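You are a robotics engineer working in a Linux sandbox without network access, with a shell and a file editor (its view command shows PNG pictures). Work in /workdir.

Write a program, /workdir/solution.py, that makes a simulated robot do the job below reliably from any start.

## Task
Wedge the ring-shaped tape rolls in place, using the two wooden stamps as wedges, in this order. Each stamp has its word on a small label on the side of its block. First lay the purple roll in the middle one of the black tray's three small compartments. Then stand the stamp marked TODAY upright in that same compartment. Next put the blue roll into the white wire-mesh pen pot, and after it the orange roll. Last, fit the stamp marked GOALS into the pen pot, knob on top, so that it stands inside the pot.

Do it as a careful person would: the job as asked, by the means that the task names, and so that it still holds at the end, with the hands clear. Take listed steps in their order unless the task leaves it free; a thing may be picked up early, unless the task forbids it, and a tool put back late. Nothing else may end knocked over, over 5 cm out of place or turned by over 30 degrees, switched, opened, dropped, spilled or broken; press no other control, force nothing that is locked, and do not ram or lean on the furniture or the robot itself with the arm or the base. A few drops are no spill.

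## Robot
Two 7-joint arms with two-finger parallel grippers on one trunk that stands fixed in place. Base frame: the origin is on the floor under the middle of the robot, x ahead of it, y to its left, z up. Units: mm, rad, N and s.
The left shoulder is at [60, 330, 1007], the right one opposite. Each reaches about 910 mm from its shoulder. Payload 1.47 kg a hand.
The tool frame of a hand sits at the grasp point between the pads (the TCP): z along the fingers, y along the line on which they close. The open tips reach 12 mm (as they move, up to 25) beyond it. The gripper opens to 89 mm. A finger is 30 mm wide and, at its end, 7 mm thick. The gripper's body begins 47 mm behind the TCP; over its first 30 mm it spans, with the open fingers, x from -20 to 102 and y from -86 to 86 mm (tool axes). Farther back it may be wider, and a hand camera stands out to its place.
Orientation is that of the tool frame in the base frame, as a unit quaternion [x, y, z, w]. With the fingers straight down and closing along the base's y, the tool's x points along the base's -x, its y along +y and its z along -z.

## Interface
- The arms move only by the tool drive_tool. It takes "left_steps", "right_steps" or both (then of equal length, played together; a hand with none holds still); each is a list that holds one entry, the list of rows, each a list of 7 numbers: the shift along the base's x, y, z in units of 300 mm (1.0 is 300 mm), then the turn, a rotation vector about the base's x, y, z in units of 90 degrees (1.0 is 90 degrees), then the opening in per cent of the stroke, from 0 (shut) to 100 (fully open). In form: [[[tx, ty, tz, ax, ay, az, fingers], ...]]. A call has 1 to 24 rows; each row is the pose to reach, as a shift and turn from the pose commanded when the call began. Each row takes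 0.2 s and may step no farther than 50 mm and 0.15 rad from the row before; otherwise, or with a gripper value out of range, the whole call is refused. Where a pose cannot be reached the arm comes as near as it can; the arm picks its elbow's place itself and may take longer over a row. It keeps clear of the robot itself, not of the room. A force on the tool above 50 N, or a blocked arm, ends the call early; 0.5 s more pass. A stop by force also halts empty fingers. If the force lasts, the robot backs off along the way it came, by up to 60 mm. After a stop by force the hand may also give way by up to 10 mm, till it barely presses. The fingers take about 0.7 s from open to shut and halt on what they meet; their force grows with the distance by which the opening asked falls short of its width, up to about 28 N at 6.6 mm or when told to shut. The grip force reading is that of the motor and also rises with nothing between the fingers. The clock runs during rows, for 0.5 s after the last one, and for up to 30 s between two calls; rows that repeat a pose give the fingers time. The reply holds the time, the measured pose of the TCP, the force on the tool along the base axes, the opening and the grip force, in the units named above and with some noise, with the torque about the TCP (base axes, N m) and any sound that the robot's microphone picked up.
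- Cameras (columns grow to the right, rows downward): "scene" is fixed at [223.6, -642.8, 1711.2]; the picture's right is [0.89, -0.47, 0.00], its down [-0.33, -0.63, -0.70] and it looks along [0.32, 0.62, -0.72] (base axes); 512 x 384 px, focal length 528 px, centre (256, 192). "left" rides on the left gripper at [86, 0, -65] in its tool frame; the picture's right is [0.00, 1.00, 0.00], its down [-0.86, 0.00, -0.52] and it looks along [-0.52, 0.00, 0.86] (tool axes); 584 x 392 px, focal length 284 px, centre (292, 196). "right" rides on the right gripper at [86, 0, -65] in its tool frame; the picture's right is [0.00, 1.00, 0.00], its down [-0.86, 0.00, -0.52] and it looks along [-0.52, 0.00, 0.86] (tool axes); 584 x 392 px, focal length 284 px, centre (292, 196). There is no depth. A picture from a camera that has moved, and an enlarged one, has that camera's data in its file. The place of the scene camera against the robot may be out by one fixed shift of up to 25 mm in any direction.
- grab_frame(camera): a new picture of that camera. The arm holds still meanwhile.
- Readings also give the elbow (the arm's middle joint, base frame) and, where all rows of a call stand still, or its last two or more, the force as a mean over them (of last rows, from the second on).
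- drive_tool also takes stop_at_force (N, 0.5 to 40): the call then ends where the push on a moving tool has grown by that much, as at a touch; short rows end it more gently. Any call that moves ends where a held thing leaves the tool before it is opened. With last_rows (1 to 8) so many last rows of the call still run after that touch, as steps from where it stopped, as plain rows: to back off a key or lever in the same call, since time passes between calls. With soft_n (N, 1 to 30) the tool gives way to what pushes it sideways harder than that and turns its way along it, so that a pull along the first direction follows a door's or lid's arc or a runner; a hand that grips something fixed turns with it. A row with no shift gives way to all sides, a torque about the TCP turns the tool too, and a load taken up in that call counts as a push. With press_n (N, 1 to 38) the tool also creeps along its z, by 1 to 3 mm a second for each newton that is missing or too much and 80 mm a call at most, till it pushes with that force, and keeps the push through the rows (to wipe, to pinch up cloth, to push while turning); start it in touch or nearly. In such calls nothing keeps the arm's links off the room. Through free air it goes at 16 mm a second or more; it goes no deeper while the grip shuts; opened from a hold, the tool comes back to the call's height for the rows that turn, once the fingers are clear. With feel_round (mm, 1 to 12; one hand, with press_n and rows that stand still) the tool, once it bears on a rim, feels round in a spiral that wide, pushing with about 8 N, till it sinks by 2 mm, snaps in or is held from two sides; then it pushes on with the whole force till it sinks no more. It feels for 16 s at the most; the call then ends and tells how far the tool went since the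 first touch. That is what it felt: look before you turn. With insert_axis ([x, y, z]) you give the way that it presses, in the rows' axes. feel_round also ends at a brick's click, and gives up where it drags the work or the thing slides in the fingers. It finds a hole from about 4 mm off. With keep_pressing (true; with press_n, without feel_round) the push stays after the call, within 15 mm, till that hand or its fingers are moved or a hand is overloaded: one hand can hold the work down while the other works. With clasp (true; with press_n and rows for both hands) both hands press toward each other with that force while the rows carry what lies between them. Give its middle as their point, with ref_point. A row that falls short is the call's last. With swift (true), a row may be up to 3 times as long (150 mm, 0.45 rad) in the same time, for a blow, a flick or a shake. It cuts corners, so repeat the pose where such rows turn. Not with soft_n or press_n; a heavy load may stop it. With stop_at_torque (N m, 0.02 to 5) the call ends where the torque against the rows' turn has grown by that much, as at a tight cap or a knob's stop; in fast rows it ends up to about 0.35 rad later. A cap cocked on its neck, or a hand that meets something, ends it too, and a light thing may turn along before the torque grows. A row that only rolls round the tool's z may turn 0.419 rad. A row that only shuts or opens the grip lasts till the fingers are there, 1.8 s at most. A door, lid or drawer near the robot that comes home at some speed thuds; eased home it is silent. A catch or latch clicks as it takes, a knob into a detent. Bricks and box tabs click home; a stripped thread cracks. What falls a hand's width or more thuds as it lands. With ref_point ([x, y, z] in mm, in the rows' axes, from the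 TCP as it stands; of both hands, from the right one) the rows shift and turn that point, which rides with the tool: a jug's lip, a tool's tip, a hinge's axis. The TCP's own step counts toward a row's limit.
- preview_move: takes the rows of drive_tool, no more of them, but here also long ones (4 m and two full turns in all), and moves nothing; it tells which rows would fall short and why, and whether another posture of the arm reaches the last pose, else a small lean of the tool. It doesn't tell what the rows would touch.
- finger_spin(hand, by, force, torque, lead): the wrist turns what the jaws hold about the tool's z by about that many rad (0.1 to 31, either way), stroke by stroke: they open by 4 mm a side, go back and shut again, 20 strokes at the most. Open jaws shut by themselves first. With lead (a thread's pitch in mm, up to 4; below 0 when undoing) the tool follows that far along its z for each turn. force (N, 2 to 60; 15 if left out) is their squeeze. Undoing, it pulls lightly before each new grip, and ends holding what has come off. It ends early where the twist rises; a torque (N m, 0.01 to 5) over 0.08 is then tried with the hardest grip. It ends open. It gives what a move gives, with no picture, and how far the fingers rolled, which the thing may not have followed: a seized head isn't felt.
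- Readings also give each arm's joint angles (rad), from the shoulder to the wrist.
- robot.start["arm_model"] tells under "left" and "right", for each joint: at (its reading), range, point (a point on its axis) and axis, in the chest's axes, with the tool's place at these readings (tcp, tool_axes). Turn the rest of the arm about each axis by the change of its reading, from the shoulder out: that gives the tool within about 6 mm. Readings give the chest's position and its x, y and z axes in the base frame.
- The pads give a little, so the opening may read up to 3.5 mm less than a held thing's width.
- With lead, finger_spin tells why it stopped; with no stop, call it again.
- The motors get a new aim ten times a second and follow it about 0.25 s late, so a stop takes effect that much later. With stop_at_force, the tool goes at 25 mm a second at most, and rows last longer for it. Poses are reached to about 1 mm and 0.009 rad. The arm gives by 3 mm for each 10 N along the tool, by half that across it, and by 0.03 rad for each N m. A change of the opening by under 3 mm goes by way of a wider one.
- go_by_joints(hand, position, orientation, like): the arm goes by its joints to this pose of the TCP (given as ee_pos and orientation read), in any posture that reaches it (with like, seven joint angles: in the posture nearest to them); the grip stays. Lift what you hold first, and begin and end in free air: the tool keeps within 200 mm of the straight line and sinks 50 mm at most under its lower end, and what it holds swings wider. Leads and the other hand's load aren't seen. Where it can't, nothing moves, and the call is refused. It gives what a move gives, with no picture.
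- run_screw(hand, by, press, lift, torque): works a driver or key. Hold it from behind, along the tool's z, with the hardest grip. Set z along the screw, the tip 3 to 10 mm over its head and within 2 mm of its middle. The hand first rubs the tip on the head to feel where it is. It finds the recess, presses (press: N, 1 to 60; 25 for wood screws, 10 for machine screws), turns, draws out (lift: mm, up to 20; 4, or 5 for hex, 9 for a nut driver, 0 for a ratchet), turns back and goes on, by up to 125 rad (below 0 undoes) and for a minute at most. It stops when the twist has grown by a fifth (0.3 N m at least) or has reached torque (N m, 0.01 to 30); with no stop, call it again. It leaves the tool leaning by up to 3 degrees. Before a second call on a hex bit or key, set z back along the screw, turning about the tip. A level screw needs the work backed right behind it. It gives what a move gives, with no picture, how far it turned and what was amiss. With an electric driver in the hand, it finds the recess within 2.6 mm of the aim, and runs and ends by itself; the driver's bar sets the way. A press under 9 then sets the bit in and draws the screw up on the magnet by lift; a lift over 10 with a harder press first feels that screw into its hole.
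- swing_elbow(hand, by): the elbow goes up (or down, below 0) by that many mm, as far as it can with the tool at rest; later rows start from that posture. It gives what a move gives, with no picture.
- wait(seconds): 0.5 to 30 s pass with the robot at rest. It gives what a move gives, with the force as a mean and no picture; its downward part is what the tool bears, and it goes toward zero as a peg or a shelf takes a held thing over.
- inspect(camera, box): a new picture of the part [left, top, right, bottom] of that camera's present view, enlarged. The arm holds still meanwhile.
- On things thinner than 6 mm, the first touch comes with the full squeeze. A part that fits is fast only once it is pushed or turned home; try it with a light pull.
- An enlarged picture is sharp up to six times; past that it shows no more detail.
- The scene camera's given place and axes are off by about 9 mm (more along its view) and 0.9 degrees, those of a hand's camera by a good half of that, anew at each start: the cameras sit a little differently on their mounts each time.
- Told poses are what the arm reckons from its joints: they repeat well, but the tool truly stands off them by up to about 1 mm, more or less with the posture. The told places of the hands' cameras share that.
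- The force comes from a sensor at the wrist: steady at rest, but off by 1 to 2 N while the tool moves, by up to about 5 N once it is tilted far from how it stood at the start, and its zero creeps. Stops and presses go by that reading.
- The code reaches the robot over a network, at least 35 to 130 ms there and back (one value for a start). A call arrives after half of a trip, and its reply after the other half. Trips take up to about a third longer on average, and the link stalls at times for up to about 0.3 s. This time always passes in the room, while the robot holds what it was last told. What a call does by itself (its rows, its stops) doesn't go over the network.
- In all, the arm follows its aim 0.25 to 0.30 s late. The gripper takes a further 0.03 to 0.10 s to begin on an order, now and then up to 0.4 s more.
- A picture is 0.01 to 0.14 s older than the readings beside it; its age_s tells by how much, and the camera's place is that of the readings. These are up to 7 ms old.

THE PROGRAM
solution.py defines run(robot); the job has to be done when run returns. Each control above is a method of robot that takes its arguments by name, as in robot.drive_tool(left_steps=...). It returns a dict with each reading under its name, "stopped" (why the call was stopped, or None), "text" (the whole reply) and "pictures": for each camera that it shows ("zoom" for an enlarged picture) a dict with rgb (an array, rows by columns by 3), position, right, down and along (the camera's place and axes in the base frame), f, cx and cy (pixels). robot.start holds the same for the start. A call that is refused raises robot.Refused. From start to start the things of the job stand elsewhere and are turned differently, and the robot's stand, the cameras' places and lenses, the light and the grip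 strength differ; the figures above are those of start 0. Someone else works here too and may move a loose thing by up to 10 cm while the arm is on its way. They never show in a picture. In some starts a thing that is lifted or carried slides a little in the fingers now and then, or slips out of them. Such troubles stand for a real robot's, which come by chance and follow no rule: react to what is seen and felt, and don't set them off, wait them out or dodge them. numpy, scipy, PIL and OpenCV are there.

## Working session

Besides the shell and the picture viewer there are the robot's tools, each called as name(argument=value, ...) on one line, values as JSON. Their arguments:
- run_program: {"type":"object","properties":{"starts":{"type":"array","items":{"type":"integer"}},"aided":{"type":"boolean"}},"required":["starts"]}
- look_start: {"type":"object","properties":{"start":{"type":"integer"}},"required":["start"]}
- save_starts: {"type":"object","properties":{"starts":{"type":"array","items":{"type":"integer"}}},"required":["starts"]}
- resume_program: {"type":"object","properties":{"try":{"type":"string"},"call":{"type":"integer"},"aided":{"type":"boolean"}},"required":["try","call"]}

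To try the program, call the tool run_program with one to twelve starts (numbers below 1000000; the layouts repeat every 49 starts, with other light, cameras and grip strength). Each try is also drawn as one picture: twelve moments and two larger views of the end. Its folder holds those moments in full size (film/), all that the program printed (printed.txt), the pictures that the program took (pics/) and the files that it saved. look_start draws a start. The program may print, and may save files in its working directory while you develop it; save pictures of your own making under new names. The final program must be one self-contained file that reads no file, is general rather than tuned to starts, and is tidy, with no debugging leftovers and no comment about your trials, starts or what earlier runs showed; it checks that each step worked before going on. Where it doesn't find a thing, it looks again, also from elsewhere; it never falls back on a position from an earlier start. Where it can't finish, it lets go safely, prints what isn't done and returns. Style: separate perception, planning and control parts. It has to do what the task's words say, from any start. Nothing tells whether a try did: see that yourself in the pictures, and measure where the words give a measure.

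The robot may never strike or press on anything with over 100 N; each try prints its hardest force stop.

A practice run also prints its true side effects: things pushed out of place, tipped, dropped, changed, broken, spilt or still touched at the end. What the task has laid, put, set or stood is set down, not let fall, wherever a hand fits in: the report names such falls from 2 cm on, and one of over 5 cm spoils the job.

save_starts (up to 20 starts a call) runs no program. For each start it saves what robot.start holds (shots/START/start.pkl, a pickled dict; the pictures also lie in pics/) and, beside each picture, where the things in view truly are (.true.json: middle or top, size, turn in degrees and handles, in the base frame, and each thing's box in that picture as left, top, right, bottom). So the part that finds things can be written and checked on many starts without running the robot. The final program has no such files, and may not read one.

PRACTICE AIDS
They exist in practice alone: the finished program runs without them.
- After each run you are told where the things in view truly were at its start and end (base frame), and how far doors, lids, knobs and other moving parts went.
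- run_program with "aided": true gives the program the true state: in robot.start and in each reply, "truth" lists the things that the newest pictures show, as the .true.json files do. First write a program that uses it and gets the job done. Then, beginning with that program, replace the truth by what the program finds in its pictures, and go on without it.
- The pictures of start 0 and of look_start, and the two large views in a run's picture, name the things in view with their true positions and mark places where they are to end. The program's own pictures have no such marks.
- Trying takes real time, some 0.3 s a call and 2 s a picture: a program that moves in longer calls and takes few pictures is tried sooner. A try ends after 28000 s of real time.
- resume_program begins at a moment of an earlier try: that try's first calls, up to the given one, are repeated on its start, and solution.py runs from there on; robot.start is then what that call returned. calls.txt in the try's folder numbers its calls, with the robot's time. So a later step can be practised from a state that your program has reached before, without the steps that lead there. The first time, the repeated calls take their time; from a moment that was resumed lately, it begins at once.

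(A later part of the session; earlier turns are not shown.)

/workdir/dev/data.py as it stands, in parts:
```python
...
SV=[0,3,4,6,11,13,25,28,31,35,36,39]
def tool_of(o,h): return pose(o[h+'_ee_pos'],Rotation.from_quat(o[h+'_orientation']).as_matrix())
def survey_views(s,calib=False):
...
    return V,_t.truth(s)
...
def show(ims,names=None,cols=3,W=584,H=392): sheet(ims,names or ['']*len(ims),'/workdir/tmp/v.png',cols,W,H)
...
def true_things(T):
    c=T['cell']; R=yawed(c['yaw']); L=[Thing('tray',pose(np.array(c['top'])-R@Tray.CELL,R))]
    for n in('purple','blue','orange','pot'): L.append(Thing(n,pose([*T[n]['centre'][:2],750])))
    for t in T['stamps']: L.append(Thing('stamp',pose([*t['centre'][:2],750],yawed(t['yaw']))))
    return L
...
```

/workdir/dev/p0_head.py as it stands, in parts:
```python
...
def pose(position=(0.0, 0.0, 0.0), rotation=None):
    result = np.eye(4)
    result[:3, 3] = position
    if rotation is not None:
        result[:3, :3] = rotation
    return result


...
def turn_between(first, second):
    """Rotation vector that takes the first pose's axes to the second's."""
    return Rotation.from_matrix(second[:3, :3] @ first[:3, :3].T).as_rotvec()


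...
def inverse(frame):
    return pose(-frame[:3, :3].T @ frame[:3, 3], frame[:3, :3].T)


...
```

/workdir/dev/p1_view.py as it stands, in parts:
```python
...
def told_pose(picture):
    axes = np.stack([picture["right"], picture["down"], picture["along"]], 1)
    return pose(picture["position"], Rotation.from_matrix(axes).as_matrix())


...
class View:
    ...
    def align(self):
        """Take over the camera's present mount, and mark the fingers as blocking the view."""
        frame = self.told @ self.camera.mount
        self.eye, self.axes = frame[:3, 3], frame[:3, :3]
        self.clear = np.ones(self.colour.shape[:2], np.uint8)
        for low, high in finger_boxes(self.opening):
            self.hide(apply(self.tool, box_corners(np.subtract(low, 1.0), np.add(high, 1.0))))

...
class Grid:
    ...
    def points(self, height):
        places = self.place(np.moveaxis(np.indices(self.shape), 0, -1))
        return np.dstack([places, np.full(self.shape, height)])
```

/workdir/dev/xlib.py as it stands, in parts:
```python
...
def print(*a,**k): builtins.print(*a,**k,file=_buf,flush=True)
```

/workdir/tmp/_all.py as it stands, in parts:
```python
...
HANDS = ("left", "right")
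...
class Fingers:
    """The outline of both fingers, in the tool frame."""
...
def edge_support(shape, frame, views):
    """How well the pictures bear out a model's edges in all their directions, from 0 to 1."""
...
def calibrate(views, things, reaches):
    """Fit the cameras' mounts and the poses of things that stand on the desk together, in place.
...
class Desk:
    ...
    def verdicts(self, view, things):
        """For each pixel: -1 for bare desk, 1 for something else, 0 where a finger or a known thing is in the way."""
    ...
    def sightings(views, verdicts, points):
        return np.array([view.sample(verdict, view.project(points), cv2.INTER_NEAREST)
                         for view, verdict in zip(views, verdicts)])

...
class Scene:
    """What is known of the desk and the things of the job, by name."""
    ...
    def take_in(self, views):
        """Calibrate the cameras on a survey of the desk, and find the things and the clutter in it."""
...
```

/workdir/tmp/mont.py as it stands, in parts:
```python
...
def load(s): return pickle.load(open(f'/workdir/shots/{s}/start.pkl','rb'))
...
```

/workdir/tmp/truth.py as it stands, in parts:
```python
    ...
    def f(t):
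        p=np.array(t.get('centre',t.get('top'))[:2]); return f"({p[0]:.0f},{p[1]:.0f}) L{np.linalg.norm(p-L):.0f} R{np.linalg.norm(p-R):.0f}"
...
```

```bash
        chest = pose(start["chest position"], np.transpose(start["chest axes"]))
        self.readings, self.limits = np.array(model["at"]), np.array(model["range"])
        self.points, self.axes = apply(chest, model["point"]), unit(np.array(model["axis"]) @ chest[:3, :3].T)
        self.tool = chest @ pose(model["tcp"], Rotation.from_matrix(np.transpose(model["tool_axes"])).as_matrix())
        self.shoulder = self.points[0]

    def forward(self, angles):
        """Tool poses, and a point and the axis of each joint, for rows of joint angles."""
        rotations, shifts = np.tile(np.eye(3), (len(angles), 1, 1)), np.zeros((len(angles), 3))
        points, axes = [], []
        for point, axis, change in zip(self.points, self.axes, (angles - self.readings).T):
            points.append(rotations @ point + shifts)
            axes.append(rotations @ axis)
            cross, change = np.cross(np.eye(3), axis), change[:, None, None]
            rotations = rotations @ (np.eye(3) + np.sin(change) * cross + (1 - np.cos(change)) * (cross @ cross))
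            shifts = points[-1] - rotations @ point
        tools = np.concatenate([rotations, shifts[..., None]], 2) @ self.tool
        return tools, np.stack(points, 1), np.stack(axes, 1)

    def solve(self, tools):
        """Joint angles with the elbow up for each pose, and how awkward they are (infinite: out of reach)."""
        outward = tools[:, :3, 3] - 150.0 * tools[:, :3, 2] - self.shoulder
        azimuth = np.arctan2(outward[:, 1], outward[:, 0])
        twist = wrapped(np.arctan2(tools[:, 0, 1], -tools[:, 1, 1]) - azimuth, 2 * np.pi)
        angles = np.tile([0.0, 0.3, 0.0, 1.4, 0.0, 1.1, 0.0], (len(tools), 1))
        angles[:, 0], angles[:, 6] = azimuth * self.axes[0, 2], -twist * self.axes[0, 2]
        for _ in range(16):
            reached, points, axes = self.forward(angles)
            error = np.hstack([(tools[:, :3, 3] - reached[:, :, 3]) / 300.0,
                               np.cross(reached[:, :, :3], tools[:, :3, :3], axis=1).sum(2) / 2])
            motions = np.concatenate([np.cross(axes, reached[:, None, :, 3] - points) / 300.0, axes], 2)
            motions[:, 2] = 0.0
            normal = motions.transpose(0, 2, 1) @ motions + 1e-4 * np.eye(6)
            step = (motions @ np.linalg.solve(normal, error[..., None]))[..., 0]
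            step *= 0.4 / np.maximum(np.abs(step).max(1, keepdims=True), 0.4)
            angles = np.clip(angles + step, self.limits[:, 0] + 0.15, self.limits[:, 1] - 0.15)
        span = np.linalg.norm(points[:, 5] - self.shoulder, axis=1)
        effort = (np.maximum(span - 605.0, 0.0) / 30.0) ** 2 + (angles[:, 4] / 1.2) ** 2 + (angles[:, 6] / 2.0) ** 4
        facing_right_way = np.einsum("nij,nij->n", reached[:, :, :3], tools[:, :3, :3]) > 2.9
        return angles, np.where((np.abs(error).max(1) < 0.003) & facing_right_way & (span < self.SPAN), effort, np.inf)

    def within_reach(self, tools):
        """The poses, each drawn toward the shoulder as far as it takes to reach it."""
        tools, beyond = tools.copy(), np.arange(len(tools))
        for _ in range(12):
            wrists = tools[beyond, :3, 3] - 247.0 * tools[beyond, :3, 2] - self.shoulder
            far = ~np.isfinite(self.solve(tools[beyond])[1]) & (np.linalg.norm(wrists, axis=1) > self.SPAN - 60.0)
            beyond = beyond[far]
            if not len(beyond):
                break
            tools[beyond, :2, 3] -= 8.0 * unit(wrists[far, :2])
        return tools


BODY_BOXES = (((-20, -52, -77), (20, 52, -47)), ((-37, -52, -150), (37, 52, -77)), ((-55, -25, -125), (-37, 25, -90)),
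              ((20, -25, -90), (75, 25, -60)), ((70, -46, -95), (102, 46, -47)), ((-44, -44, -290), (44, 44, -150)))


def hand_points(opening):
    """Points on the fingers, the gripper's body, its camera and the wrist, in the tool frame."""
    spacings = itertools.cycle((3.8, 5.0, 9.0, 13.0, 18.0))
    points = [box_wires(low, high, spacing) for (low, high), spacing in zip(finger_boxes(opening), spacings)]
    return np.vstack(points + [box_wires(low, high, 18.0) for low, high in BODY_BOXES])


def clearances(scene, tools, points, ignoring):
    """For each tool pose, the least distance of the points from the job's things, the clutter and the desk."""
    result = np.zeros((3, len(tools)))
    for first in range(0, len(tools), 200):
        part = tools[first:first + 200].astype(np.float32)
        world = points.astype(np.float32) @ part[:, :3, :3].transpose(0, 2, 1) + part[:, None, :3, 3]
        gaps = scene.clearance(world, ignoring), scene.desk.clearance(world), world[..., 2] - scene.desk.height
        result[:, first:first + 200] = np.min(gaps, 2)
    return result


def working_costs(scene, model, tools, lift, openings, ignoring):
    """The cost of working at each tool pose and of rising from it; infinite where that can't be done."""
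    shape, tools = tools.shape[:-2], tools.reshape(-1, 4, 4)
    _, first, spread = np.unique(tools.reshape(-1, 16).round(2) + 0.0, axis=0, return_index=True, return_inverse=True)
    tools, lift = tools[first], np.broadcast_to(lift, shape).ravel()[first]
    costs = np.where(tools[:, 2, 2] < -0.3, 0.0, np.inf)
    for rise in (0.0, 1.0):
        able = np.isfinite(costs)
        costs[able] += model.solve(shifted(tools, np.outer(rise * lift, UP))[able])[1] / 2
    able = np.isfinite(costs)
    things, clutter, desk = np.min([clearances(scene, tools[able], hand_points(opening), ignoring)
                                    for opening in openings], 0)
    costs[able] += (np.where((things > 1.0) & (desk > 1.5), 5.0 * np.exp(-things / 3.0), np.inf)
                    + 3.0 * np.exp(-np.maximum(clutter, 0.0) / 8.0) + 0.1 * np.maximum(-clutter, 0.0))
    return costs[spread.ravel()].reshape(shape)


def travel_costs(start, tools):
    """A slight preference for poses near the present one."""
    alike = np.einsum("ij,...ij->...", start[:3, :3], tools[..., :3, :3])
    way = np.linalg.norm(tools[..., :2, 3] - start[:2, 3], axis=-1)
    return 0.25 * np.sqrt(np.maximum(3.0 - alike, 0.0)) + 0.1 * np.sqrt(way / 20.0)


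def sweep(model, start, goal):
    """Poses from start to goal that swing about the shoulder, with the wrist unwinding on the way."""
    ends = []
    for tool in (start, goal):
        outward = tool[:3, 3] - model.shoulder
        azimuth, yaw = heading(outward), heading([-tool[1, 1], tool[0, 1]])
        ends.append([azimuth, np.hypot(*outward[:2]), outward[2], wrapped(yaw - azimuth),
                     *turn_between(pose(rotation=hand_axes(0.0, 0.0)), pose(rotation=yawed(-yaw)) @ tool)])
    change = np.abs(np.subtract(*ends))
    count = int(max(change[0] / 2.0, change[1] / 25.0, change[3] / 6.0, change[4:].max() / 0.1)) + 2
    return np.array([pose(model.shoulder + yawed(azimuth) @ [radius, 0.0, height],
                          yawed(azimuth + twist) @ turn(lean) @ hand_axes(0.0, 0.0))
                     for azimuth, radius, height, twist, *lean in np.linspace(*ends, count)])


def plan_route(scene, model, start, goal, points, ignoring):
    """Poses that lead up, across and down from start to goal, no higher than the room below demands."""
    across, best = sweep(model, start, goal), (-np.inf, None)
    for height in min(start[2, 3], goal[2, 3]) + np.arange(0.0, 330.0, 25.0):
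        raised = shifted(across, np.outer(np.maximum(height - across[:, 2, 3], 0.0), UP))
        legs = [np.linspace(low, high, int(abs(high[2, 3] - low[2, 3]) / 25.0) + 2)[1:-1]
                for low, high in ((start, raised[0]), (raised[-1], goal))]
        route = np.concatenate([[start], model.within_reach(np.concatenate([legs[0], raised, legs[1]])), [goal]])
        gaps = clearances(scene, route, points, ignoring).min(0)
        from_ends = [gaps[end] + 0.25 * np.linalg.norm(route[:, :2, 3] - route[end, :2, 3], axis=1) for end in (0, -1)]
        spare = np.min(gaps - np.minimum(np.min(from_ends, 0) - 2.0, 25.0))
        if spare > best[0] + 1.0:
            best = spare, route
        if spare >= 0.0:
            return route
    return best[1]


def plan_viewpoint(scene, arm, target, directions, ranges, ignoring=()):
    """The cost and tool pose of the best view of a point from one of the given directions."""
    outward = heading(target - arm.model.shoulder)
    axes = [hand_axes(outward + yaw, lean) for yaw in range(-120, 121, 30) for lean in (-10, 5, 20, 35, 50)]
    tools, costs = [], []
    for rank, (direction, far) in enumerate(itertools.product(directions, ranges)):
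        sight = target + np.outer(np.linspace(30.0, far, 20), direction)
        hidden = min(scene.clearance(sight, ignoring).min(), scene.desk.clearance(sight).min() + 10.0) < 6.0
        for rotation in axes:
            right, down, along = -direction @ rotation @ arm.camera.seat[:3, :3]
            if abs(right) < 0.55 * along and -0.45 * along < down < 0.05 * along:
                tools.append(pose(sight[-1] - rotation @ arm.camera.seat[:3, 3], rotation))
                costs.append(0.04 * rank + 6.0 * hidden + 1.0 - along)
    if not tools:
        return np.inf, None
    tools = np.array(tools)
    costs = np.array(costs) + arm.model.solve(tools)[1] + travel_costs(arm.pose, tools)
    able = np.isfinite(costs)
    costs[able] += np.where(clearances(scene, tools[able], arm.points(), arm.carried()).min(0) > 30.0, 0.0, np.inf)
    return costs.min(), tools[costs.argmin()]


def sight_lines(azimuths, elevations):
    return [yawed(azimuth) @ [np.cos(np.radians(up)), 0.0, np.sin(np.radians(up))]
            for azimuth in azimuths for up in elevations]


# ======================================================================================
# Planning: goals and grasps
# ======================================================================================

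class Goal:
    """Where a thing is to go.  targets() gives the thing's possible poses there, and a cost for each."""

    container = None
    by_touch = True                                  # the thing is lowered until it bears on something
    leeway = 3.0                                     # how far above its target it may come to bear

    def __init__(self, scene):
        self.scene = scene

    def frame(self):
        return self.scene.things[self.container].pose

    def rim(self):
        """The height that the thing has to pass over."""
        return self.frame()[2, 3] + SHAPES[self.container].HEIGHT

    def shove(self, target):
        """A level shift to make just before the thing is set down."""
        return np.zeros(3)


class InCell(Goal):
    container = "tray"

    def frame(self):
        return super().frame() @ pose(Tray.CELL)

    def rim(self):
        return self.frame()[2, 3] + Tray.HEIGHT - Tray.FLOOR

    def contains(self, thing):
        x, y, z = apply(inverse(self.frame()), thing.pose[:3, 3])
        return abs(x) < Tray.CELL_END - 8.0 and abs(y) < 22.0 and abs(z) < 4.0 and tilt(thing.pose) < 8.0

    def roll_offset(self):
        return apply(inverse(self.frame()), self.scene.things["purple"].middle)[0]


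class RollInCell(InCell):
    """Flat at one end of the compartment, which leaves room for the stamp."""

    def targets(self):
        offsets = ((19.0, 0.0), (16.0, 0.1), (13.0, 0.7), (11.0, 2.0))
        options = [(target, cost) for side in (-1, 1) for offset, cost in offsets
                   for target in spun(self.frame() @ pose((side * offset, 0.0, 0.0)))]
        return map(np.array, zip(*options))

    def is_met(self, thing):
        return self.contains(thing) and abs(self.roll_offset()) > 9.0


class StampInCell(InCell):
    """Across the compartment in the gap beside the roll, and then up against the roll."""

    def targets(self):
        offset = self.roll_offset()
        middle = (offset - np.sign(offset) * (Roll.RADIUS + Tray.CELL_END)) / 2
        return np.array([self.frame() @ pose((middle, 0.0, 0.0), yawed(yaw)) for yaw in (90, -90)]), np.zeros(2)

    def shove(self, target):
        snug = np.sign(self.roll_offset()) * (Tray.CELL_END - 2 * Roll.RADIUS - Stamp.HALF[1] - 1.5)
        return self.frame()[:3, 0] * (snug - apply(inverse(self.frame()), target[:3, 3])[0])

    def is_met(self, thing):
        return self.contains(thing)


class InPot(Goal):
    container = "pot"

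    def pile(self):
        """Height of what the pot holds so far."""
        return Pot.FLOOR + sum(SHAPES[name].height for name in self.scene.contents["pot"] if name in SHAPES)


class RollInPot(InPot):
    """Level in the pot's mouth, as deep as the fingers can go without touching the pot."""

    by_touch = False

    def targets(self):
        options = [(target, 0.12 * (20.0 - depth)) for depth in (0.0, 3.0, 6.0, 9.0, 12.0, 16.0, 20.0)
                   for target in spun(self.frame() @ pose(UP * (Pot.HEIGHT - depth)))]
        return map(np.array, zip(*options))

    def is_met(self, thing):
        return distance(thing.pose, self.frame()) < Pot.INNER and thing.middle[2] < self.rim()


class StampInPot(InPot):
    """Upright on the rolls, in the middle of the pot."""

    leeway = 45.0

    def targets(self):
        targets = spun(self.frame() @ pose(UP * self.pile()))
        return targets, np.zeros(len(targets))

    def is_met(self, thing):
        return (distance(thing.pose, self.frame()) < 25.0 and thing.pose[2, 3] < self.rim() - Stamp.SHOULDER
                and tilt(thing.pose) < 28.0)


class OnDesk(Goal):
    """Upright on a free spot, to be taken up anew."""

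    def __init__(self, scene, spot):
        super().__init__(scene)
        self.spot = spot

    def frame(self):
        return self.spot

    def rim(self):
        return self.spot[2, 3] + 15.0

    def targets(self):
        targets = spun(self.spot)
        return targets, np.zeros(len(targets))

    def is_met(self, thing):
        return distance(thing.pose, self.spot) < 30.0 and tilt(thing.pose) < 8.0


LEANS = (-45.0, -30.0, 0.0, 10.0, 20.0, 28.0, 36.0, 44.0, 52.0, 58.0, 64.0)
APPROACH_PLAY, RELEASE_PLAY = 15.0, 4.0              # how much wider than the thing the fingers open


def grasp_on(point, yaw, lean, width, from_edge, from_tip):
    """The tool pose whose pads meet a point at these distances from their lower edge and their tip."""
    axes = hand_axes(yaw, lean)
    return pose(point - axes @ [np.copysign(15.0 - from_edge, -lean), 0.0, fingertip(width) - from_tip], axes)


def grasps_of(shape):
    """Tool poses in a thing's frame, with a cost for each.  The fingers always close level to the thing."""
    options = []
    for lean in LEANS:
        cost = (lean / 35.0) ** 2 + 3.0 * (lean < 0)
        if isinstance(shape, Roll):
            # Across the roll's width, with the pads' lowest corner that far below its top.
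            ahead = np.copysign(np.clip(3.0 / max(np.tan(np.radians(abs(lean))), 1e-3), 2.5, 15.0), lean)
            for bite in sorted({min(bite, shape.height - 2.5) for bite in (7.5, 10.5, 14.0)}):
                corner = np.array([-ahead, 0.0, shape.height - bite])
                options.append((grasp_on(corner, 0.0, lean, shape.width, 0.0, 0.0), cost + (8.0 / bite) ** 2))
        else:
            for yaw, (from_edge, from_tip, risk) in itertools.product(
                    range(0, 360, 15), ((15.0, 12.0, 0.0), (11.0, 9.0, 0.6), (7.0, 7.0, 1.8))):
                options.append((grasp_on(shape.middle, yaw, lean, shape.width, from_edge, from_tip), cost + risk))
    return map(np.array, zip(*options))


def guises_of(thing):
    """The poses that a thing can equally be said to have."""
    if not isinstance(thing.shape, Roll):
        return thing.pose[None]
    flipped = thing.pose @ pose(UP * thing.shape.height, turn([np.pi, 0.0, 0.0]))
    return np.concatenate([spun(frame) for frame in (thing.pose, flipped) if tilt(frame) < 120.0])


def entry_lift(goal, targets):
    """How far above its targets a thing is clear of the rim."""
    return np.maximum(goal.rim() + 12.0 - targets[..., 2, 3], 15.0)


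def approach_lift(thing):
    """How far above a grasp the fingers are clear of the thing."""
    return 40.0 if tilt(thing.pose) < 30.0 else 55.0


def picking_costs(scene, arm, name, thing, grasps):
    """For each grasp, the cost and tool pose of the best way to take the thing by it."""
    tools = guises_of(thing)[None] @ grasps[:, None]
    width = thing.shape.width
    costs = working_costs(scene, arm.model, tools, approach_lift(thing), (width, width + APPROACH_PLAY), [name])
    costs += travel_costs(arm.pose, tools)
    return costs.min(1), tools[np.arange(len(tools)), costs.argmin(1)]


def placing_costs(scene, arm, name, goal, grasps):
    """For each grasp, the cost and the thing's pose of the best way to bring it to its goal."""
    targets, preference = goal.targets()
    tools = targets[None] @ grasps[:, None]
    opening = scene.things[name].shape.width + RELEASE_PLAY
    costs = working_costs(scene, arm.model, tools, entry_lift(goal, targets), (opening,), [name]) + preference
    if arm.held == name:
        costs += travel_costs(arm.pose, tools)
    return costs.min(1), targets[costs.argmin(1)]


@dataclass
class Transfer:
    cost: float
    arm: object
    tool: np.ndarray                                 # where the thing is gripped
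    goal: Goal


def best_transfer(scene, arms, name, thing, goal):
    """The cheapest way for one arm to take a thing to a goal in one grasp."""
    best = Transfer(np.inf, None, None, goal)
    for arm in arms:
        grasps, costs = grasps_of(thing.shape)
        picking, tools = picking_costs(scene, arm, name, thing, grasps)
        costs = costs + picking
        able = costs < best.cost
        if able.any():
            costs = costs[able] + placing_costs(scene, arm, name, goal, grasps[able])[0]
            if costs.min() < best.cost:
                best = Transfer(costs.min(), arm, tools[able][costs.argmin()], goal)
    return best


def free_spots(scene, arms, name, count):
    """Bare places on the desk, well apart, that lie handy for all these arms."""
    points = scene.desk.grid.points(scene.desk.height + 2.0)[::2, ::2].reshape(-1, 3)
    room = np.minimum(scene.clearance(points, [name]), scene.desk.clearance(points) + 10.0)
    inland = scene.desk.inland[scene.desk.grid.index(points)]
    in_tray = (np.abs(apply(inverse(scene.things["tray"].pose), points)[:, :2]) < Tray.HALF).all(1)
    costs = np.where((room > 48.0) & (inland > 50.0) & ~in_tray, 30.0 / inland - room / 20.0, np.inf)
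    for arm in arms:
        reach = np.linalg.norm(points[:, :2] - arm.model.shoulder[:2], axis=1)
        costs += (np.maximum(reach - 620.0, 0.0) / 80.0) ** 2 + (np.maximum(400.0 - reach, 0.0) / 80.0) ** 2
    costs += np.linalg.norm(points[:, :2] - scene.things[name].middle[:2], axis=1) / 600.0
    spots = []
    while len(spots) < count and np.isfinite(costs).any():
        spots.append(pose((*points[costs.argmin(), :2], scene.desk.height)))
        costs[np.linalg.norm(points[:, :2] - spots[-1][:2, 3], axis=1) < 120.0] = np.inf
    return spots


def plan_transfer(scene, arms, name, goal, relay_cost=3.0):
    """The next transfer of a thing: to its goal, or to a spot from which that is reached better."""
    thing = scene.things[name]
    best = best_transfer(scene, arms, name, thing, goal)
    if best.cost > 2 * relay_cost:
        for spot in free_spots(scene, arms, name, 3):
            first = best_transfer(scene, arms, name, thing, OnDesk(scene, spot))
            if first.cost + relay_cost < best.cost:
                first.cost += relay_cost + best_transfer(scene, arms, name, Thing(thing.kind, spot), goal).cost
                best = min(best, first, key=lambda transfer: transfer.cost)
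    return best
E
cat > dev/p6_control.py <<'E'


# ======================================================================================
# Control: one arm
# ======================================================================================

class Trouble(Exception):
    """Something went otherwise than planned; a new look and a new plan may mend it."""


class Hopeless(Exception):
    """The job can't be finished."""


class Arm:
    """One arm with its gripper, its camera and what it holds."""

    def __init__(self, robot, hand):
        self.robot, self.hand = robot, hand
        self.model = ArmModel(robot.start, hand)
        self.note(robot.start)
        self.camera = Camera(robot.start["pictures"][hand], self.pose)
        self.order = FULL_OPENING                    # the opening last asked for
        self.held, self.load = None, None            # name of the held thing; the thing in the tool frame
        self.parked = False

    def note(self, reply):
        axes = Rotation.from_quat(reply[self.hand + "_orientation"]).as_matrix()
        self.pose = pose(reply[self.hand + "_ee_pos"], axes)
        self.opening = float(reply[self.hand + "_grip_width"])
        self.force = np.array(reply[self.hand + "_wrist_force"], float)
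        self.joints = np.array(reply[self.hand + "_joint angles"], float)
        return reply

    def carried(self):
        return [self.held] if self.held else []

    def points(self):
        """Points on the hand and its load, in the tool frame."""
        return np.vstack([hand_points(self.opening)] + (self.load.solids() if self.held else []))

    def grips(self, shape):
        return -4.0 < self.opening - shape.width < 3.0

    def is_at(self, target, slack=2.5):
        twist = twist_between(self.pose, target)
        return np.linalg.norm(twist[:3]) + 60.0 * np.linalg.norm(twist[3:]) < slack

    def look(self):
        return View(self.robot.grab_frame(camera=self.hand)["pictures"][self.hand], self.camera, self.opening)

    def look_closely(self, pixel, zoom):
        half = self.camera.size / zoom / 2
        middle = np.clip(pixel, half, self.camera.size - half)
        box = [int(round(value)) for value in (*(middle - half), *(middle + half))]
        return View(self.robot.inspect(camera=self.hand, box=box)["pictures"]["zoom"], self.camera, self.opening)

    def rows_through(self, waypoints, stride):
        """Poses along the waypoints, from the present one on, each within one row of the last."""
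        rows = [self.pose]
        for waypoint in waypoints:
            start, twist = rows[-1], twist_between(rows[-1], waypoint)
            count = max(np.linalg.norm(twist[:3]) / stride, np.linalg.norm(twist[3:]) / 0.12)
            if count > 0.02 or waypoint is waypoints[-1]:
                count = max(int(np.ceil(count)), 1)
                rows += [moved(start, twist * (index + 1) / count) for index in range(count)]
        return rows[1:]

    def drive(self, poses, **options):
        twists = [twist_between(self.pose, row) / np.repeat([300.0, np.pi / 2], 3) for row in poses]
        rows = [[*map(float, twist), min(100.0, 100.0 * self.order / FULL_OPENING)] for twist in twists]
        self.parked = False
        return self.note(self.robot.drive_tool(**{self.hand + "_steps": [rows]}, **options))

    def follow(self, waypoints, stride=40.0, **options):
        """Move through the waypoints; tell whether the last one was reached without a stop."""
        rows = self.rows_through(list(waypoints), stride)
        for first in range(0, len(rows), 23):
            part = rows[first:first + 23]
            if self.drive(part, **options)["stopped"] or not self.is_at(part[-1], 5.0):
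                return False
        return True

    def feel_toward(self, target, stride=4.0):
        """Move slowly to a pose; tell whether it was reached without meeting anything."""
        before = self.force
        for _ in range(3):
            if self.follow([target], stride, stop_at_force=3.0):
                return True
            if np.linalg.norm(self.force - before) > 1.5:
                break
        return False

    def jump(self, target):
        """Go to a pose through free air, into the posture that the plans reckon with."""
        angles = self.model.solve(target[None])[0][0]
        quaternion = Rotation.from_matrix(target[:3, :3]).as_quat()
        self.parked = False
        try:
            self.note(self.robot.go_by_joints(hand=self.hand, position=target[:3, 3].tolist(),
                                              orientation=quaternion.tolist(), like=angles.tolist()))
        except self.robot.Refused:
            return False
        return self.is_at(target, 8.0)

    def set_opening(self, opening):
        self.order = opening
        self.drive([self.pose] * 2)

    def mirrored(self, position, yaw, lean):
        """A pose that is given for the left hand, for this hand."""
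        side = 1.0 if self.hand == "left" else -1.0
        return pose(np.multiply(position, (1.0, side, 1.0)), hand_axes(side * yaw, lean))


# ======================================================================================
# Control: looking, taking and setting down
# ======================================================================================

# Position, yaw and lean of the left hand; the right hand's are their mirror images.
PARKING = ((270, 470, 1080), 30, 0)
SURVEYS = ((((450, 450, 1040), 0, 30), ((700, 400, 1080), 0, 40), ((700, 60, 1080), -20, 40),
            ((470, 60, 1040), -20, 30), ((500, 100, 1040), -100, 5), ((520, 330, 1040), 90, 5)),
           (((330, 520, 1040), 40, 25), ((600, 560, 1060), 20, 35), ((640, 230, 1060), -10, 45),
            ((380, 200, 1040), -20, 25)))


class Worker:
    """The skills of the robot.  One arm works at a time, while the other is parked."""

    def __init__(self, robot):
        self.arms = [Arm(robot, hand) for hand in HANDS]
        self.scene = Scene()

    def park(self, arm):
        if not arm.parked:
            place = arm.mirrored(*PARKING)
            if self.scene.desk and arm.pose[2, 3] < 1030.0:
                self.move(arm, place)
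            else:
                arm.jump(place)
            arm.parked = True

    def travel(self, arm, target):
        """Bring an arm to a pose over everything on the desk."""
        for other in self.arms:
            if other is not arm:
                self.park(other)
        self.move(arm, target)

    def move(self, arm, target):
        for attempt in range(3):
            route = plan_route(self.scene, arm.model, arm.pose, target, arm.points(), arm.carried())
            arrived = arm.follow(route)
            self.check_hold(arm)
            if arrived:
                return
            overhead = arm.model.within_reach(shifted(arm.pose, UP * max(1030.0 - arm.pose[2, 3], 0.0))[None])[0]
            arm.follow([overhead])
            arm.jump(arm.model.within_reach(shifted(target, UP * max(1030.0 - target[2, 3], 0.0))[None])[0])
        raise Trouble("the arm does not get there")

    def survey(self, stations):
        views = []
        for arm in self.arms:
            self.park(arm)
        for arm in self.arms[::-1]:
            for station in stations:
                arm.jump(arm.mirrored(*station))
                views.append(arm.look())
            self.park(arm)
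        return views

    def explore(self):
        """Find everything, from more places if need be."""
        views = []
        for stations in SURVEYS:
            views += self.survey(stations)
            self.scene.take_in(views)
            if not self.scene.missing():
                return
        raise Hopeless("not found: " + ", ".join(self.scene.missing()))

    def look(self, arm):
        """A view from where the arm is; it also tells how a held thing now lies in the fingers."""
        view = arm.look()
        if arm.held:
            thing = self.scene.things[arm.held]
            thing.pose = view.tool @ arm.load.pose
            fitted = fit_held(thing, view)
            if fitted is not None:
                thing.pose, arm.load.pose = fitted, inverse(view.tool) @ fitted
            for solid in thing.solids():
                view.hide(solid)
        return view

    def viewpoint(self, point, directions, ranges, ignoring=()):
        """The cost, arm and tool pose of the best view of a point; an arm that holds something keeps the work."""
        options = []
        for arm in [arm for arm in self.arms if arm.held] or self.arms:
            cost, tool = plan_viewpoint(self.scene, arm, point, directions, ranges, ignoring)
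            options.append((cost + 0.5 * arm.parked, arm, tool))
        return min(options, key=lambda option: option[0])

    def view_from(self, point, directions, ranges, ignoring=()):
        """A list with a view of the point from one of these directions, empty if none is in reach."""
        cost, arm, tool = self.viewpoint(point, directions, ranges, ignoring)
        if not np.isfinite(cost):
            return []
        self.travel(arm, tool)
        return [self.look(arm)]

    def recover(self, name, places=()):
        """Find a thing that is not where it was thought to be: near by at first, then all over the desk."""
        for place in [self.scene.things[name].middle, *places]:
            place, views = np.array([*place[:2], self.scene.desk.height]), []
            for azimuth in (180.0, 60.0, -60.0):
                directions = sight_lines(azimuth + np.array([0, -40, 40, -90, 90]), (70, 82, 55))
                views += self.view_from(place, directions, (300.0, 250.0), list(self.scene.things))
                if len(views) > 1 and self.scene.search(name, views, square_around(place, 170.0)):
                    return
        if not any(arm.held for arm in self.arms):
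            for stations in SURVEYS:
                if self.scene.search(name, self.survey(stations), DESK_AREA):
                    return
        raise Hopeless(f"lost sight of the {name} thing")

    def read_stamps(self):
        """Settle which stamp is which by reading a label."""
        for elevations in ((45, 35, 55), (30, 62)):
            sides = list(itertools.product(sorted(self.scene.unread), (-1, 1)))
            while sides:
                options = [(*self.label_viewpoint(name, side, elevations), name, side) for name, side in sides]
                cost, arm, tool, name, side = min(options, key=lambda option: option[0])
                sides.remove((name, side))
                if not np.isfinite(cost):
                    break
                self.travel(arm, tool)
                view = self.look(arm)
                if not self.scene.track(name, [view]):
                    self.recover(name)
                    raise Trouble("a stamp was not in its place")
                frame = label_frame(self.scene.things[name], side)
                if (view.eye - frame[:3, 3]) @ frame[:3, 1] < 0:
                    word = read_label(arm.look_closely(view.project(frame[:3, 3]), 5.0), frame)
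                    if word:
                        return self.scene.name_stamp(name, word)
        raise Trouble("no label could be read")

    def label_viewpoint(self, name, side, elevations):
        frame = label_frame(self.scene.things[name], side)
        directions = sight_lines(heading(-frame[:, 1]) + np.array([0, -22, 22, -44, 44]), elevations)
        return self.viewpoint(frame[:3, 3], directions, (200.0, 280.0), [name])

    def check_hold(self, arm):
        """Raise Trouble, after finding it again, if the held thing has left the fingers."""
        if arm.held and not arm.grips(arm.load.shape):
            name, taken_from = arm.held, self.scene.things[arm.held].middle
            self.scene.things[name].pose = arm.pose @ arm.load.pose
            arm.held, arm.order = None, 60.0
            self.recover(name, [(taken_from + arm.pose[:3, 3]) / 2, taken_from])
            raise Trouble(f"the {name} thing slipped out")

    def take(self, arm, name, tool):
        """Grip a thing at this tool pose, following it if it turns out to lie a little elsewhere."""
        thing = self.scene.things[name]
        planned, lift = thing.pose, UP * approach_lift(thing)
        arm.order = thing.shape.width + APPROACH_PLAY
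        self.travel(arm, shifted(tool, lift))
        for _ in range(3):
            before = thing.middle
            if not self.scene.track(name, [self.look(arm)]):
                self.recover(name)
                raise Trouble(f"the {name} thing was not in its place")
            if distance(thing.pose, planned) > 8.0:
                raise Trouble(f"the {name} thing was moved")
            tool = shifted(tool, thing.middle - before)
            if arm.is_at(shifted(tool, lift)):
                break
            arm.follow([shifted(tool, lift)], 10.0)
        if arm.feel_toward(tool, 5.0):
            arm.set_opening(0.0)
        if arm.order > 0.0 or not arm.grips(thing.shape):
            arm.set_opening(thing.shape.width + APPROACH_PLAY)
            arm.follow([shifted(tool, lift)], 10.0)
            raise Trouble(f"the grip on the {name} thing failed")
        arm.held, arm.load = name, Thing(thing.kind, inverse(arm.pose) @ upright_in(thing, arm.pose))
        arm.load.pose[1, 3] -= arm.load.middle[1]
        arm.follow([shifted(tool, lift)], 12.0)
        self.check_hold(arm)
        self.look(arm)

    def line_up(self, arm, goal):
        """Hold the thing just above its goal, as checked by eye; return its target pose there."""
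        looked = False
        for _ in range(8):
            grasp = inverse(arm.load.pose)
            (cost,), (target,) = placing_costs(self.scene, arm, arm.held, goal, grasp[None])
            if not np.isfinite(cost):
                return None
            entry = shifted(target, UP * entry_lift(goal, target)) @ grasp
            if looked and arm.is_at(entry, 1.5):
                return target
            if arm.is_at(entry, 10.0):
                arm.follow([entry], 5.0)
                self.check_hold(arm)
            else:
                self.travel(arm, entry)
            view = self.look(arm)
            looked = not goal.container or self.scene.track(goal.container, [view])
            if not looked:
                self.recover(goal.container)
        return None

    def lower(self, arm, goal, target):
        """Lower the held thing to its target; tell whether it got there."""
        tool, entry = target @ inverse(arm.load.pose), arm.pose
        if not goal.by_touch:
            arrived = arm.feel_toward(tool, 3.0)
        else:
            if arm.feel_toward(shifted(tool, UP * 5.0)):
                shove = goal.shove(target)
                if shove.any() and arm.feel_toward(shifted(tool, UP * 2.0), 2.0):
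                    arm.feel_toward(shifted(tool, UP * 2.0 + shove), 2.0)
                arm.feel_toward(shifted(tool, [*(arm.pose - tool)[:2, 3], -2.5]), 1.2)
            arrived = arm.pose[2, 3] - tool[2, 3] < goal.leeway
        self.check_hold(arm)
        if not arrived:
            arm.follow([shifted(arm.pose, UP * (entry[2, 3] - arm.pose[2, 3]))], 8.0)
        return arrived

    def let_go(self, arm):
        """Open the fingers a little and rise clear of the thing."""
        thing = self.scene.things[arm.held]
        thing.pose, arm.held = arm.pose @ arm.load.pose, None
        arm.set_opening(thing.shape.width + RELEASE_PLAY)
        arm.follow(arm.model.within_reach(shifted(arm.pose, UP * 45.0)[None]), 6.0)
        arm.order = FULL_OPENING

    def set_down(self, arm, goal):
        """Bring the held thing to its goal and let go; tell whether that was done."""
        for _ in range(3):
            target = self.line_up(arm, goal)
            if target is None:
                break
            if self.lower(arm, goal, target):
                self.let_go(arm)
                return True
        return False

    def put_aside(self, arm):
        """Set the held thing down on a free spot of the desk."""
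        for spot in free_spots(self.scene, [arm], arm.held, 3):
            if self.set_down(arm, OnDesk(self.scene, spot)):
                return
        raise Hopeless("there is no place to set the thing down")


def upright_in(thing, tool):
    """Of the poses that a thing can be said to have, one whose top is turned to the hand."""
    guises = guises_of(thing)
    return guises[np.argmin(guises[:, :3, 2] @ tool[:3, 2] - 1e-3 * guises[:, :3, 0] @ tool[:3, 0])]


# ======================================================================================
# Control: the job
# ======================================================================================

STEPS = (("purple", RollInCell, "lay the purple roll in the tray's middle small compartment"),
         ("TODAY", StampInCell, "stand the TODAY stamp in that compartment"),
         ("blue", RollInPot, "put the blue roll into the pen pot"),
         ("orange", RollInPot, "put the orange roll into the pen pot"),
         ("GOALS", StampInPot, "fit the GOALS stamp into the pen pot"))


class Job(Worker):
    """The steps of the job, each checked by eye and tried again where it failed."""

    def __init__(self, robot):
        super().__init__(robot)
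        self.undone = [text for _, _, text in STEPS]

    def work(self):
        self.explore()
        for name, kind_of_goal, text in STEPS:
            self.do_step(name, kind_of_goal(self.scene))
            self.undone.remove(text)

    def do_step(self, name, goal):
        reason = ""
        for _ in range(12):
            try:
                if not goal.is_met(self.scene.things[name]):
                    self.transfer(name, goal)
                if goal.is_met(self.scene.things[name]):
                    return self.scene.contents[goal.container].append(name)
            except Trouble as trouble:
                reason = str(trouble)
                for arm in self.arms:
                    if arm.held:
                        self.put_aside(arm)
        raise Hopeless(reason)

    def transfer(self, name, goal):
        """Take a thing to its goal or one stage nearer, and see where it has ended."""
        if name in self.scene.unread and tilt(self.scene.things[name].pose) < 30.0:
            self.read_stamps()
        plan = plan_transfer(self.scene, self.arms, name, goal)
        if plan.arm is None:
            raise Hopeless(f"the {name} thing or its place is out of reach")
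        self.take(plan.arm, name, plan.tool)
        if not self.set_down(plan.arm, plan.goal):
            raise Trouble(f"the {name} thing did not go into its place")
        self.inspect(name, plan.goal)

    def inspect(self, name, goal):
        """See where a thing that was let go has come to rest."""
        thing, container = self.scene.things[name], goal.container
        floor = goal.frame()[2, 3] + (goal.pile() if isinstance(goal, RollInPot) else 0.0)
        thing.pose[2, 3] = floor if isinstance(thing.shape, Roll) else thing.pose[2, 3]
        views = []
        for azimuth in (180.0, 0.0):
            directions = sight_lines(azimuth + np.array([0, -60, 60, -120, 120]), (84, 76, 66, 55))
            views += self.view_from(thing.middle, directions, (260.0, 210.0), [name, container])
            if container and not self.scene.track(container, views):
                continue
            if self.scene.track(name, views, LOOSE):
                thing.pose = self.scene.settled(thing).pose
                return
        self.recover(name)

    def finish(self):
        """Leave nothing in the fingers, and the hands clear of everything."""
        for arm in self.arms:
            try:
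                if arm.held:
                    self.put_aside(arm)
                self.park(arm)
            except (Trouble, Hopeless) as trouble:
                print("The", arm.hand, "hand is not clear:", trouble)


def run(robot):
    job = Job(robot)
    try:
        job.work()
    except (Hopeless, Trouble, robot.Refused) as reason:
        print("Stopped:", reason)
    job.finish()
    for text in job.undone:
        print("Not done:", text)
E
python3 - <<'E'
p='/workdir/dev/data.py'; s=open(p).read()
i=s.index('def survey_views'); j=s.index('def show')
s=s[:i]+'''def survey_views(s,calib=False):
    S=pickle.load(open(f'/workdir/runs/007_start{s}/shots.pkl','rb')); st=S['start']
    C={h:Camera(st['pictures'][h],tool_of(st,h)) for h in HANDS}
    V={h:[View(S[f'{h}{i}']['pictures'][h],C[h],88.9) for i in range(6)] for h in HANDS}
    return V,_t.truth(s)
class Dummy:
    def __init__(s,start): s.start=start
'''+s[j:]
open(p,'w').write(s)
E
cat > tmp/t11.py <<'E'
import sys; sys.path.insert(0,'/workdir/dev')
from data import *
ims=[]
for s in SV:
    V,T=survey_views(s); L=true_things(T); A=V['left']+V['right']; t0=time.time()
    S=Scene(); S.take_in(A)
    E=np.array([min(((t.pose-u.pose)[:3,3] for u in L if u.kind==t.kind),key=np.linalg.norm) for t in S.things.values()])
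    print(s,S.missing(),'mean',E.mean(0),'dev %.1f'%abs(E-E.mean(0)).max(),'%.1fs'%(time.time()-t0),V['left'][0].camera.seat[:3,3],np.abs(V['left'][0].tool-tool_of(pickle.load(open(f'/workdir/runs/007_start{s}/shots.pkl','rb'))['left0pose'],'left')).max())
    pickle.dump((S.desk.__dict__|{'grid':None},{n:t.pose for n,t in S.things.items()}),open(f'tmp/scene{s}.pkl','wb'))
    C=S.desk; hm=cv2.applyColorMap(np.clip(C.widened[0]*255/200,0,255).astype(np.uint8),cv2.COLORMAP_TURBO)[...,::-1].copy(); hm[C.inland==0]=0
    for t in L:
        i,j=C.grid.index(t.middle); cv2.circle(hm,(int(j),int(i)),4,(255,255,255),1)
    ims+=[hm[::-1,::-1]]
show(ims,cols=4,W=317,H=181)
E
python3 tmp/t11.py
```

```text
0 [] mean [-0.79  0.25 -0.22] dev 0.7 13.8s [ 86.8  -0.2 -64.3] 1.2716470947834182
3 [] mean [-0.4   0.05 -0.06] dev 0.6 13.2s [ 86.7   0.  -64.3] 0.8142722023508213
4 [] mean [-1.08  0.78 -0.27] dev 0.6 13.0s [ 86.83  -0.33 -64.33] 1.2529578516170545
6 [] mean [-0.71  0.43 -0.32] dev 1.0 13.6s [ 87.03   0.2  -64.43] 1.0897917189555528
11 [] mean [ 0.85 -0.88  0.39] dev 1.0 9.9s [ 85.87   0.2  -64.27] 0.2978623352021259
13 [] mean [-0.78 -0.56  0.08] dev 1.0 11.1s [ 85.77  -0.4  -64.27] 0.80035021439096
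25 [] mean [ 0.12 -0.29 -0.09] dev 0.7 10.7s [ 85.83   0.23 -64.43] 1.1331344405567165
28 [] mean [ 0.42  0.08 -0.3 ] dev 0.7 11.2s [ 86.07   0.   -64.57] 0.32199976129618335
31 [] mean [ 0.47 -0.18  0.19] dev 0.9 13.9s [ 86.24   0.73 -64.64] 0.7298703034554137
35 [] mean [ 0.07 -1.17  0.12] dev 0.6 13.5s [ 86.2   0.4 -64.7] 0.5225031230053219
36 [] mean [ 0.7  -0.36 -0.01] dev 0.8 11.4s [ 86.17  -0.43 -64.57] 0.5599933975582871
39 [] mean [-0.39  0.68 -0.67] dev 1.1 15.9s [ 86.     0.46 -64.5 ] 1.273952718438693
```

View /workdir/tmp/v.png

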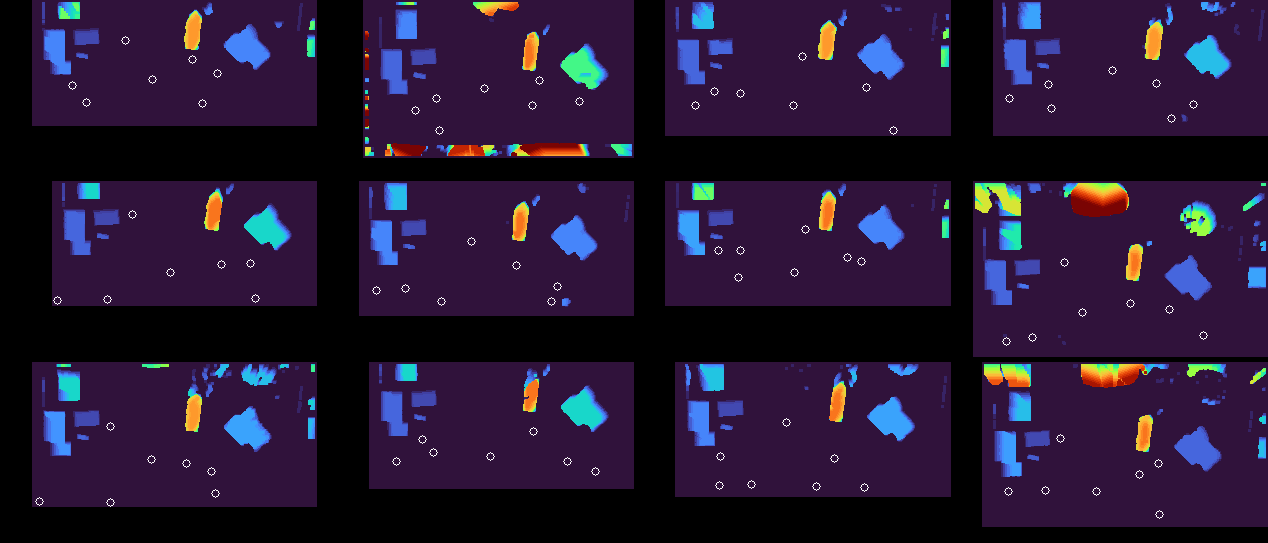

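```bash
cd /workdir; cat > tmp/t12.py <<'E'
import sys; sys.path.insert(0,'/workdir/dev')
from data import *
for s in (0,4,39):
    S=pickle.load(open(f'/workdir/runs/007_start{s}/shots.pkl','rb'))
    for h in HANDS:
        L=[inverse(tool_of(S['start'],h))@told_pose(S['start']['pictures'][h])]+[inverse(tool_of(S[f'{h}{i}pose'],h))@told_pose(S[f'{h}{i}']['pictures'][h]) for i in range(6)]
        print(s,h,*[l[:3,3].round(1) for l in L],np.array([np.degrees(np.linalg.norm(turn_between(l,L[1]))) for l in L]))
print(S['left1pose']['left_orientation'],S['left1']['pictures']['left']['right'],S['left1']['pictures']['left']['position'],list(S['left1']))
V,T=survey_views(3); A=V['left']+V['right']; S=Scene(); S.take_in(A); D=S.desk
seen=D.sightings(A,[D.verdicts(v,()) for v in A],D.grid.points(750.)); f=(seen<0).sum(0)/np.maximum((seen!=0).sum(0),1)
print((f>0.4)[:24].mean(1)); print(f[:24].mean(1))
E
python3 tmp/t12.py
```

```text
0 left [ 86.8  -0.2 -64.3] [ 85.6  -0.3 -64.3] [ 85.7   0.  -64.7] [ 85.7   0.  -64.9] [ 85.9   0.2 -64.9] [ 86.2   0.3 -64.7] [ 86.4  -0.3 -64.2] [0.21 0.   0.14 0.18 0.24 0.25 0.15]
0 right [ 86.    0.4 -63.2] [ 85.7  -0.7 -63.2] [ 85.8  -0.9 -63.2] [ 85.7  -0.7 -63.5] [ 85.7  -0.5 -62.7] [ 86.6   0.5 -63.4] [ 85.6  -0.4 -63.2] [0.15 0.   0.12 0.06 0.09 0.18 0.14]
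4 left [ 86.8  -0.3 -64.3] [ 85.6   0.1 -64.7] [ 85.5   0.1 -64.7] [ 85.6   0.2 -64.7] [ 86.1   0.  -64.4] [ 86.2   0.5 -64.3] [ 86.1  -0.4 -64.5] [0.05 0.   0.05 0.09 0.06 0.1  0.09]
4 right [ 84.6   0.7 -59.9] [ 83.5  -0.8 -60.2] [ 83.1  -0.6 -60.6] [ 83.7  -0.9 -60.6] [ 83.9  -0.8 -60.1] [ 84.9  -0.  -59.9] [ 83.4   0.  -60.2] [0.15 0.   0.19 0.11 0.15 0.15 0.11]
39 left [ 86.    0.5 -64.5] [ 86.5  -0.5 -64.3] [ 86.2  -0.7 -64.3] [ 86.2  -0.6 -64.4] [ 86.   -0.5 -64.5] [ 86.   -0.1 -64.3] [ 86.5   0.3 -64.6] [0.28 0.   0.07 0.07 0.11 0.26 0.24]
39 right [ 85.5  -0.1 -63.3] [ 86.    0.1 -63.1] [ 86.    0.2 -62.8] [ 86.1   0.3 -63.6] [ 86.2   0.6 -63.1] [ 86.    0.6 -63.2] [ 86.2  -0.9 -63.3] [0.21 0.   0.15 0.07 0.11 0.2  0.07]
[0.94, -0.001, 0.342, 0.0] [-0. -1. -0.] [ 724.3  400.3 1184.8] ['stopped', 'text', 'taken', 'truth', 'pictures']
[0.   0.   0.   0.   0.   0.02 0.05 0.02 0.02 0.02 0.01 0.01 0.02 0.02 0.02 0.01 0.01 0.02 0.05 0.06 0.03 0.02 0.01 0.01]
[0.   0.   0.   0.   0.   0.03 0.05 0.02 0.04 0.04 0.03 0.03 0.03 0.03 0.03 0.02 0.02 0.03 0.05 0.06 0.05 0.04 0.03 0.02]
```

```bash
cd /workdir; cat > tmp/t12.py <<'E'
import sys; sys.path.insert(0,'/workdir/dev')
from data import *
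for s in SV[:8]:
    S=pickle.load(open(f'/workdir/runs/007_start{s}/shots.pkl','rb')); out=[]
    for mode in 'ABC':
        V,T=survey_views(s); L=true_things(T); L0=[t.pose for t in L]; A=V['left']+V['right']
        for h in HANDS:
            R=[tool_of(S[f'{h}{i}pose'],h) for i in range(6)]; Z=[inverse(r)@v.told for r,v in zip(R,V[h])]
            seat=pose(np.mean([z[:3,3] for z in Z],0),Rotation.from_matrix([z[:3,:3] for z in Z]).mean().as_matrix())
            for r,v in zip(R,V[h]):
                v.tool=v.told@inverse(seat) if mode=='B' else r
                if mode=='C': v.told=r@seat
                v.align()
        calibrate(A,[],(12,12,9,7,5,4,3,2,1.5,1,1)); calibrate(A,L,(4,3,2,2,1.5,1,1,1))
        E=np.array([(t.pose-p)[:3,3] for t,p in zip(L,L0)])
        out.append(f"{mode} sup {np.mean([edge_support(t.shape,t.pose,A) for t in L]):.3f} fin {np.mean([edge_support(Fingers(88.9),v.tool,[v]) for v in A]):.3f} {E.mean(0)} {E.std(0).max():.2f}")
    print(s,*out)
V,T=survey_views(3); A=V['left']+V['right']; S=Scene(); S.take_in(A); D=S.desk
seen=D.sightings(A,[D.verdicts(v,()) for v in A],D.grid.points(750.)); f=(seen<0).sum(0)/np.maximum((seen!=0).sum(0),1)
print((f>0.4)[20:50].mean(1)); show([(f*255).astype(np.uint8)[::-1,::-1]],cols=1,W=634,H=362)
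E
python3 tmp/t12.py
```

```text
0 A sup 0.781 fin 0.762 [-0.74  0.25 -0.28] 0.35 B sup 0.782 fin 0.801 [-0.76  0.23 -0.28] 0.34 C sup 0.771 fin 0.803 [-0.27 -0.17  0.02] 0.39
3 A sup 0.709 fin 0.768 [-0.36 -0.03 -0.05] 0.40 B sup 0.709 fin 0.792 [-0.36 -0.01 -0.08] 0.40 C sup 0.707 fin 0.791 [-0.06  0.05 -0.24] 0.47
4 A sup 0.747 fin 0.740 [-0.95  0.75 -0.28] 0.32 B sup 0.747 fin 0.802 [-0.98  0.74 -0.2 ] 0.32 C sup 0.731 fin 0.803 [-0.32  0.29 -0.41] 0.47
6 A sup 0.729 fin 0.787 [-0.69  0.39 -0.13] 0.47 B sup 0.729 fin 0.807 [-0.69  0.39 -0.21] 0.48 C sup 0.719 fin 0.807 [-0.48  0.14 -0.39] 0.47
11 A sup 0.765 fin 0.801 [ 0.85 -0.77  0.26] 0.49 B sup 0.764 fin 0.825 [ 0.84 -0.79  0.2 ] 0.49 C sup 0.756 fin 0.826 [ 0.34 -0.69  0.5 ] 0.40
13 A sup 0.745 fin 0.736 [-0.67 -0.57 -0.02] 0.55 B sup 0.748 fin 0.828 [-0.69 -0.55 -0.04] 0.55 C sup 0.753 fin 0.829 [-0.08  0.23  0.03] 0.26
25 A sup 0.807 fin 0.804 [ 0.08 -0.24 -0.07] 0.54 B sup 0.807 fin 0.836 [ 0.08 -0.21 -0.09] 0.56 C sup 0.798 fin 0.837 [-0.62  0.59  0.08] 0.66
28 A sup 0.778 fin 0.771 [ 0.39  0.13 -0.39] 0.46 B sup 0.779 fin 0.799 [ 0.38  0.11 -0.38] 0.46 C sup 0.782 fin 0.799 [-0.08  0.07  0.21] 0.43
[0.03 0.02 0.01 0.01 0.01 0.03 0.03 0.03 0.03 0.04 0.04 0.04 0.03 0.03 0.06 0.06 0.15 0.68 0.84 0.84 0.84 0.83 0.84 0.84 0.84 0.82 0.81 0.8  0.81 0.82]
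```

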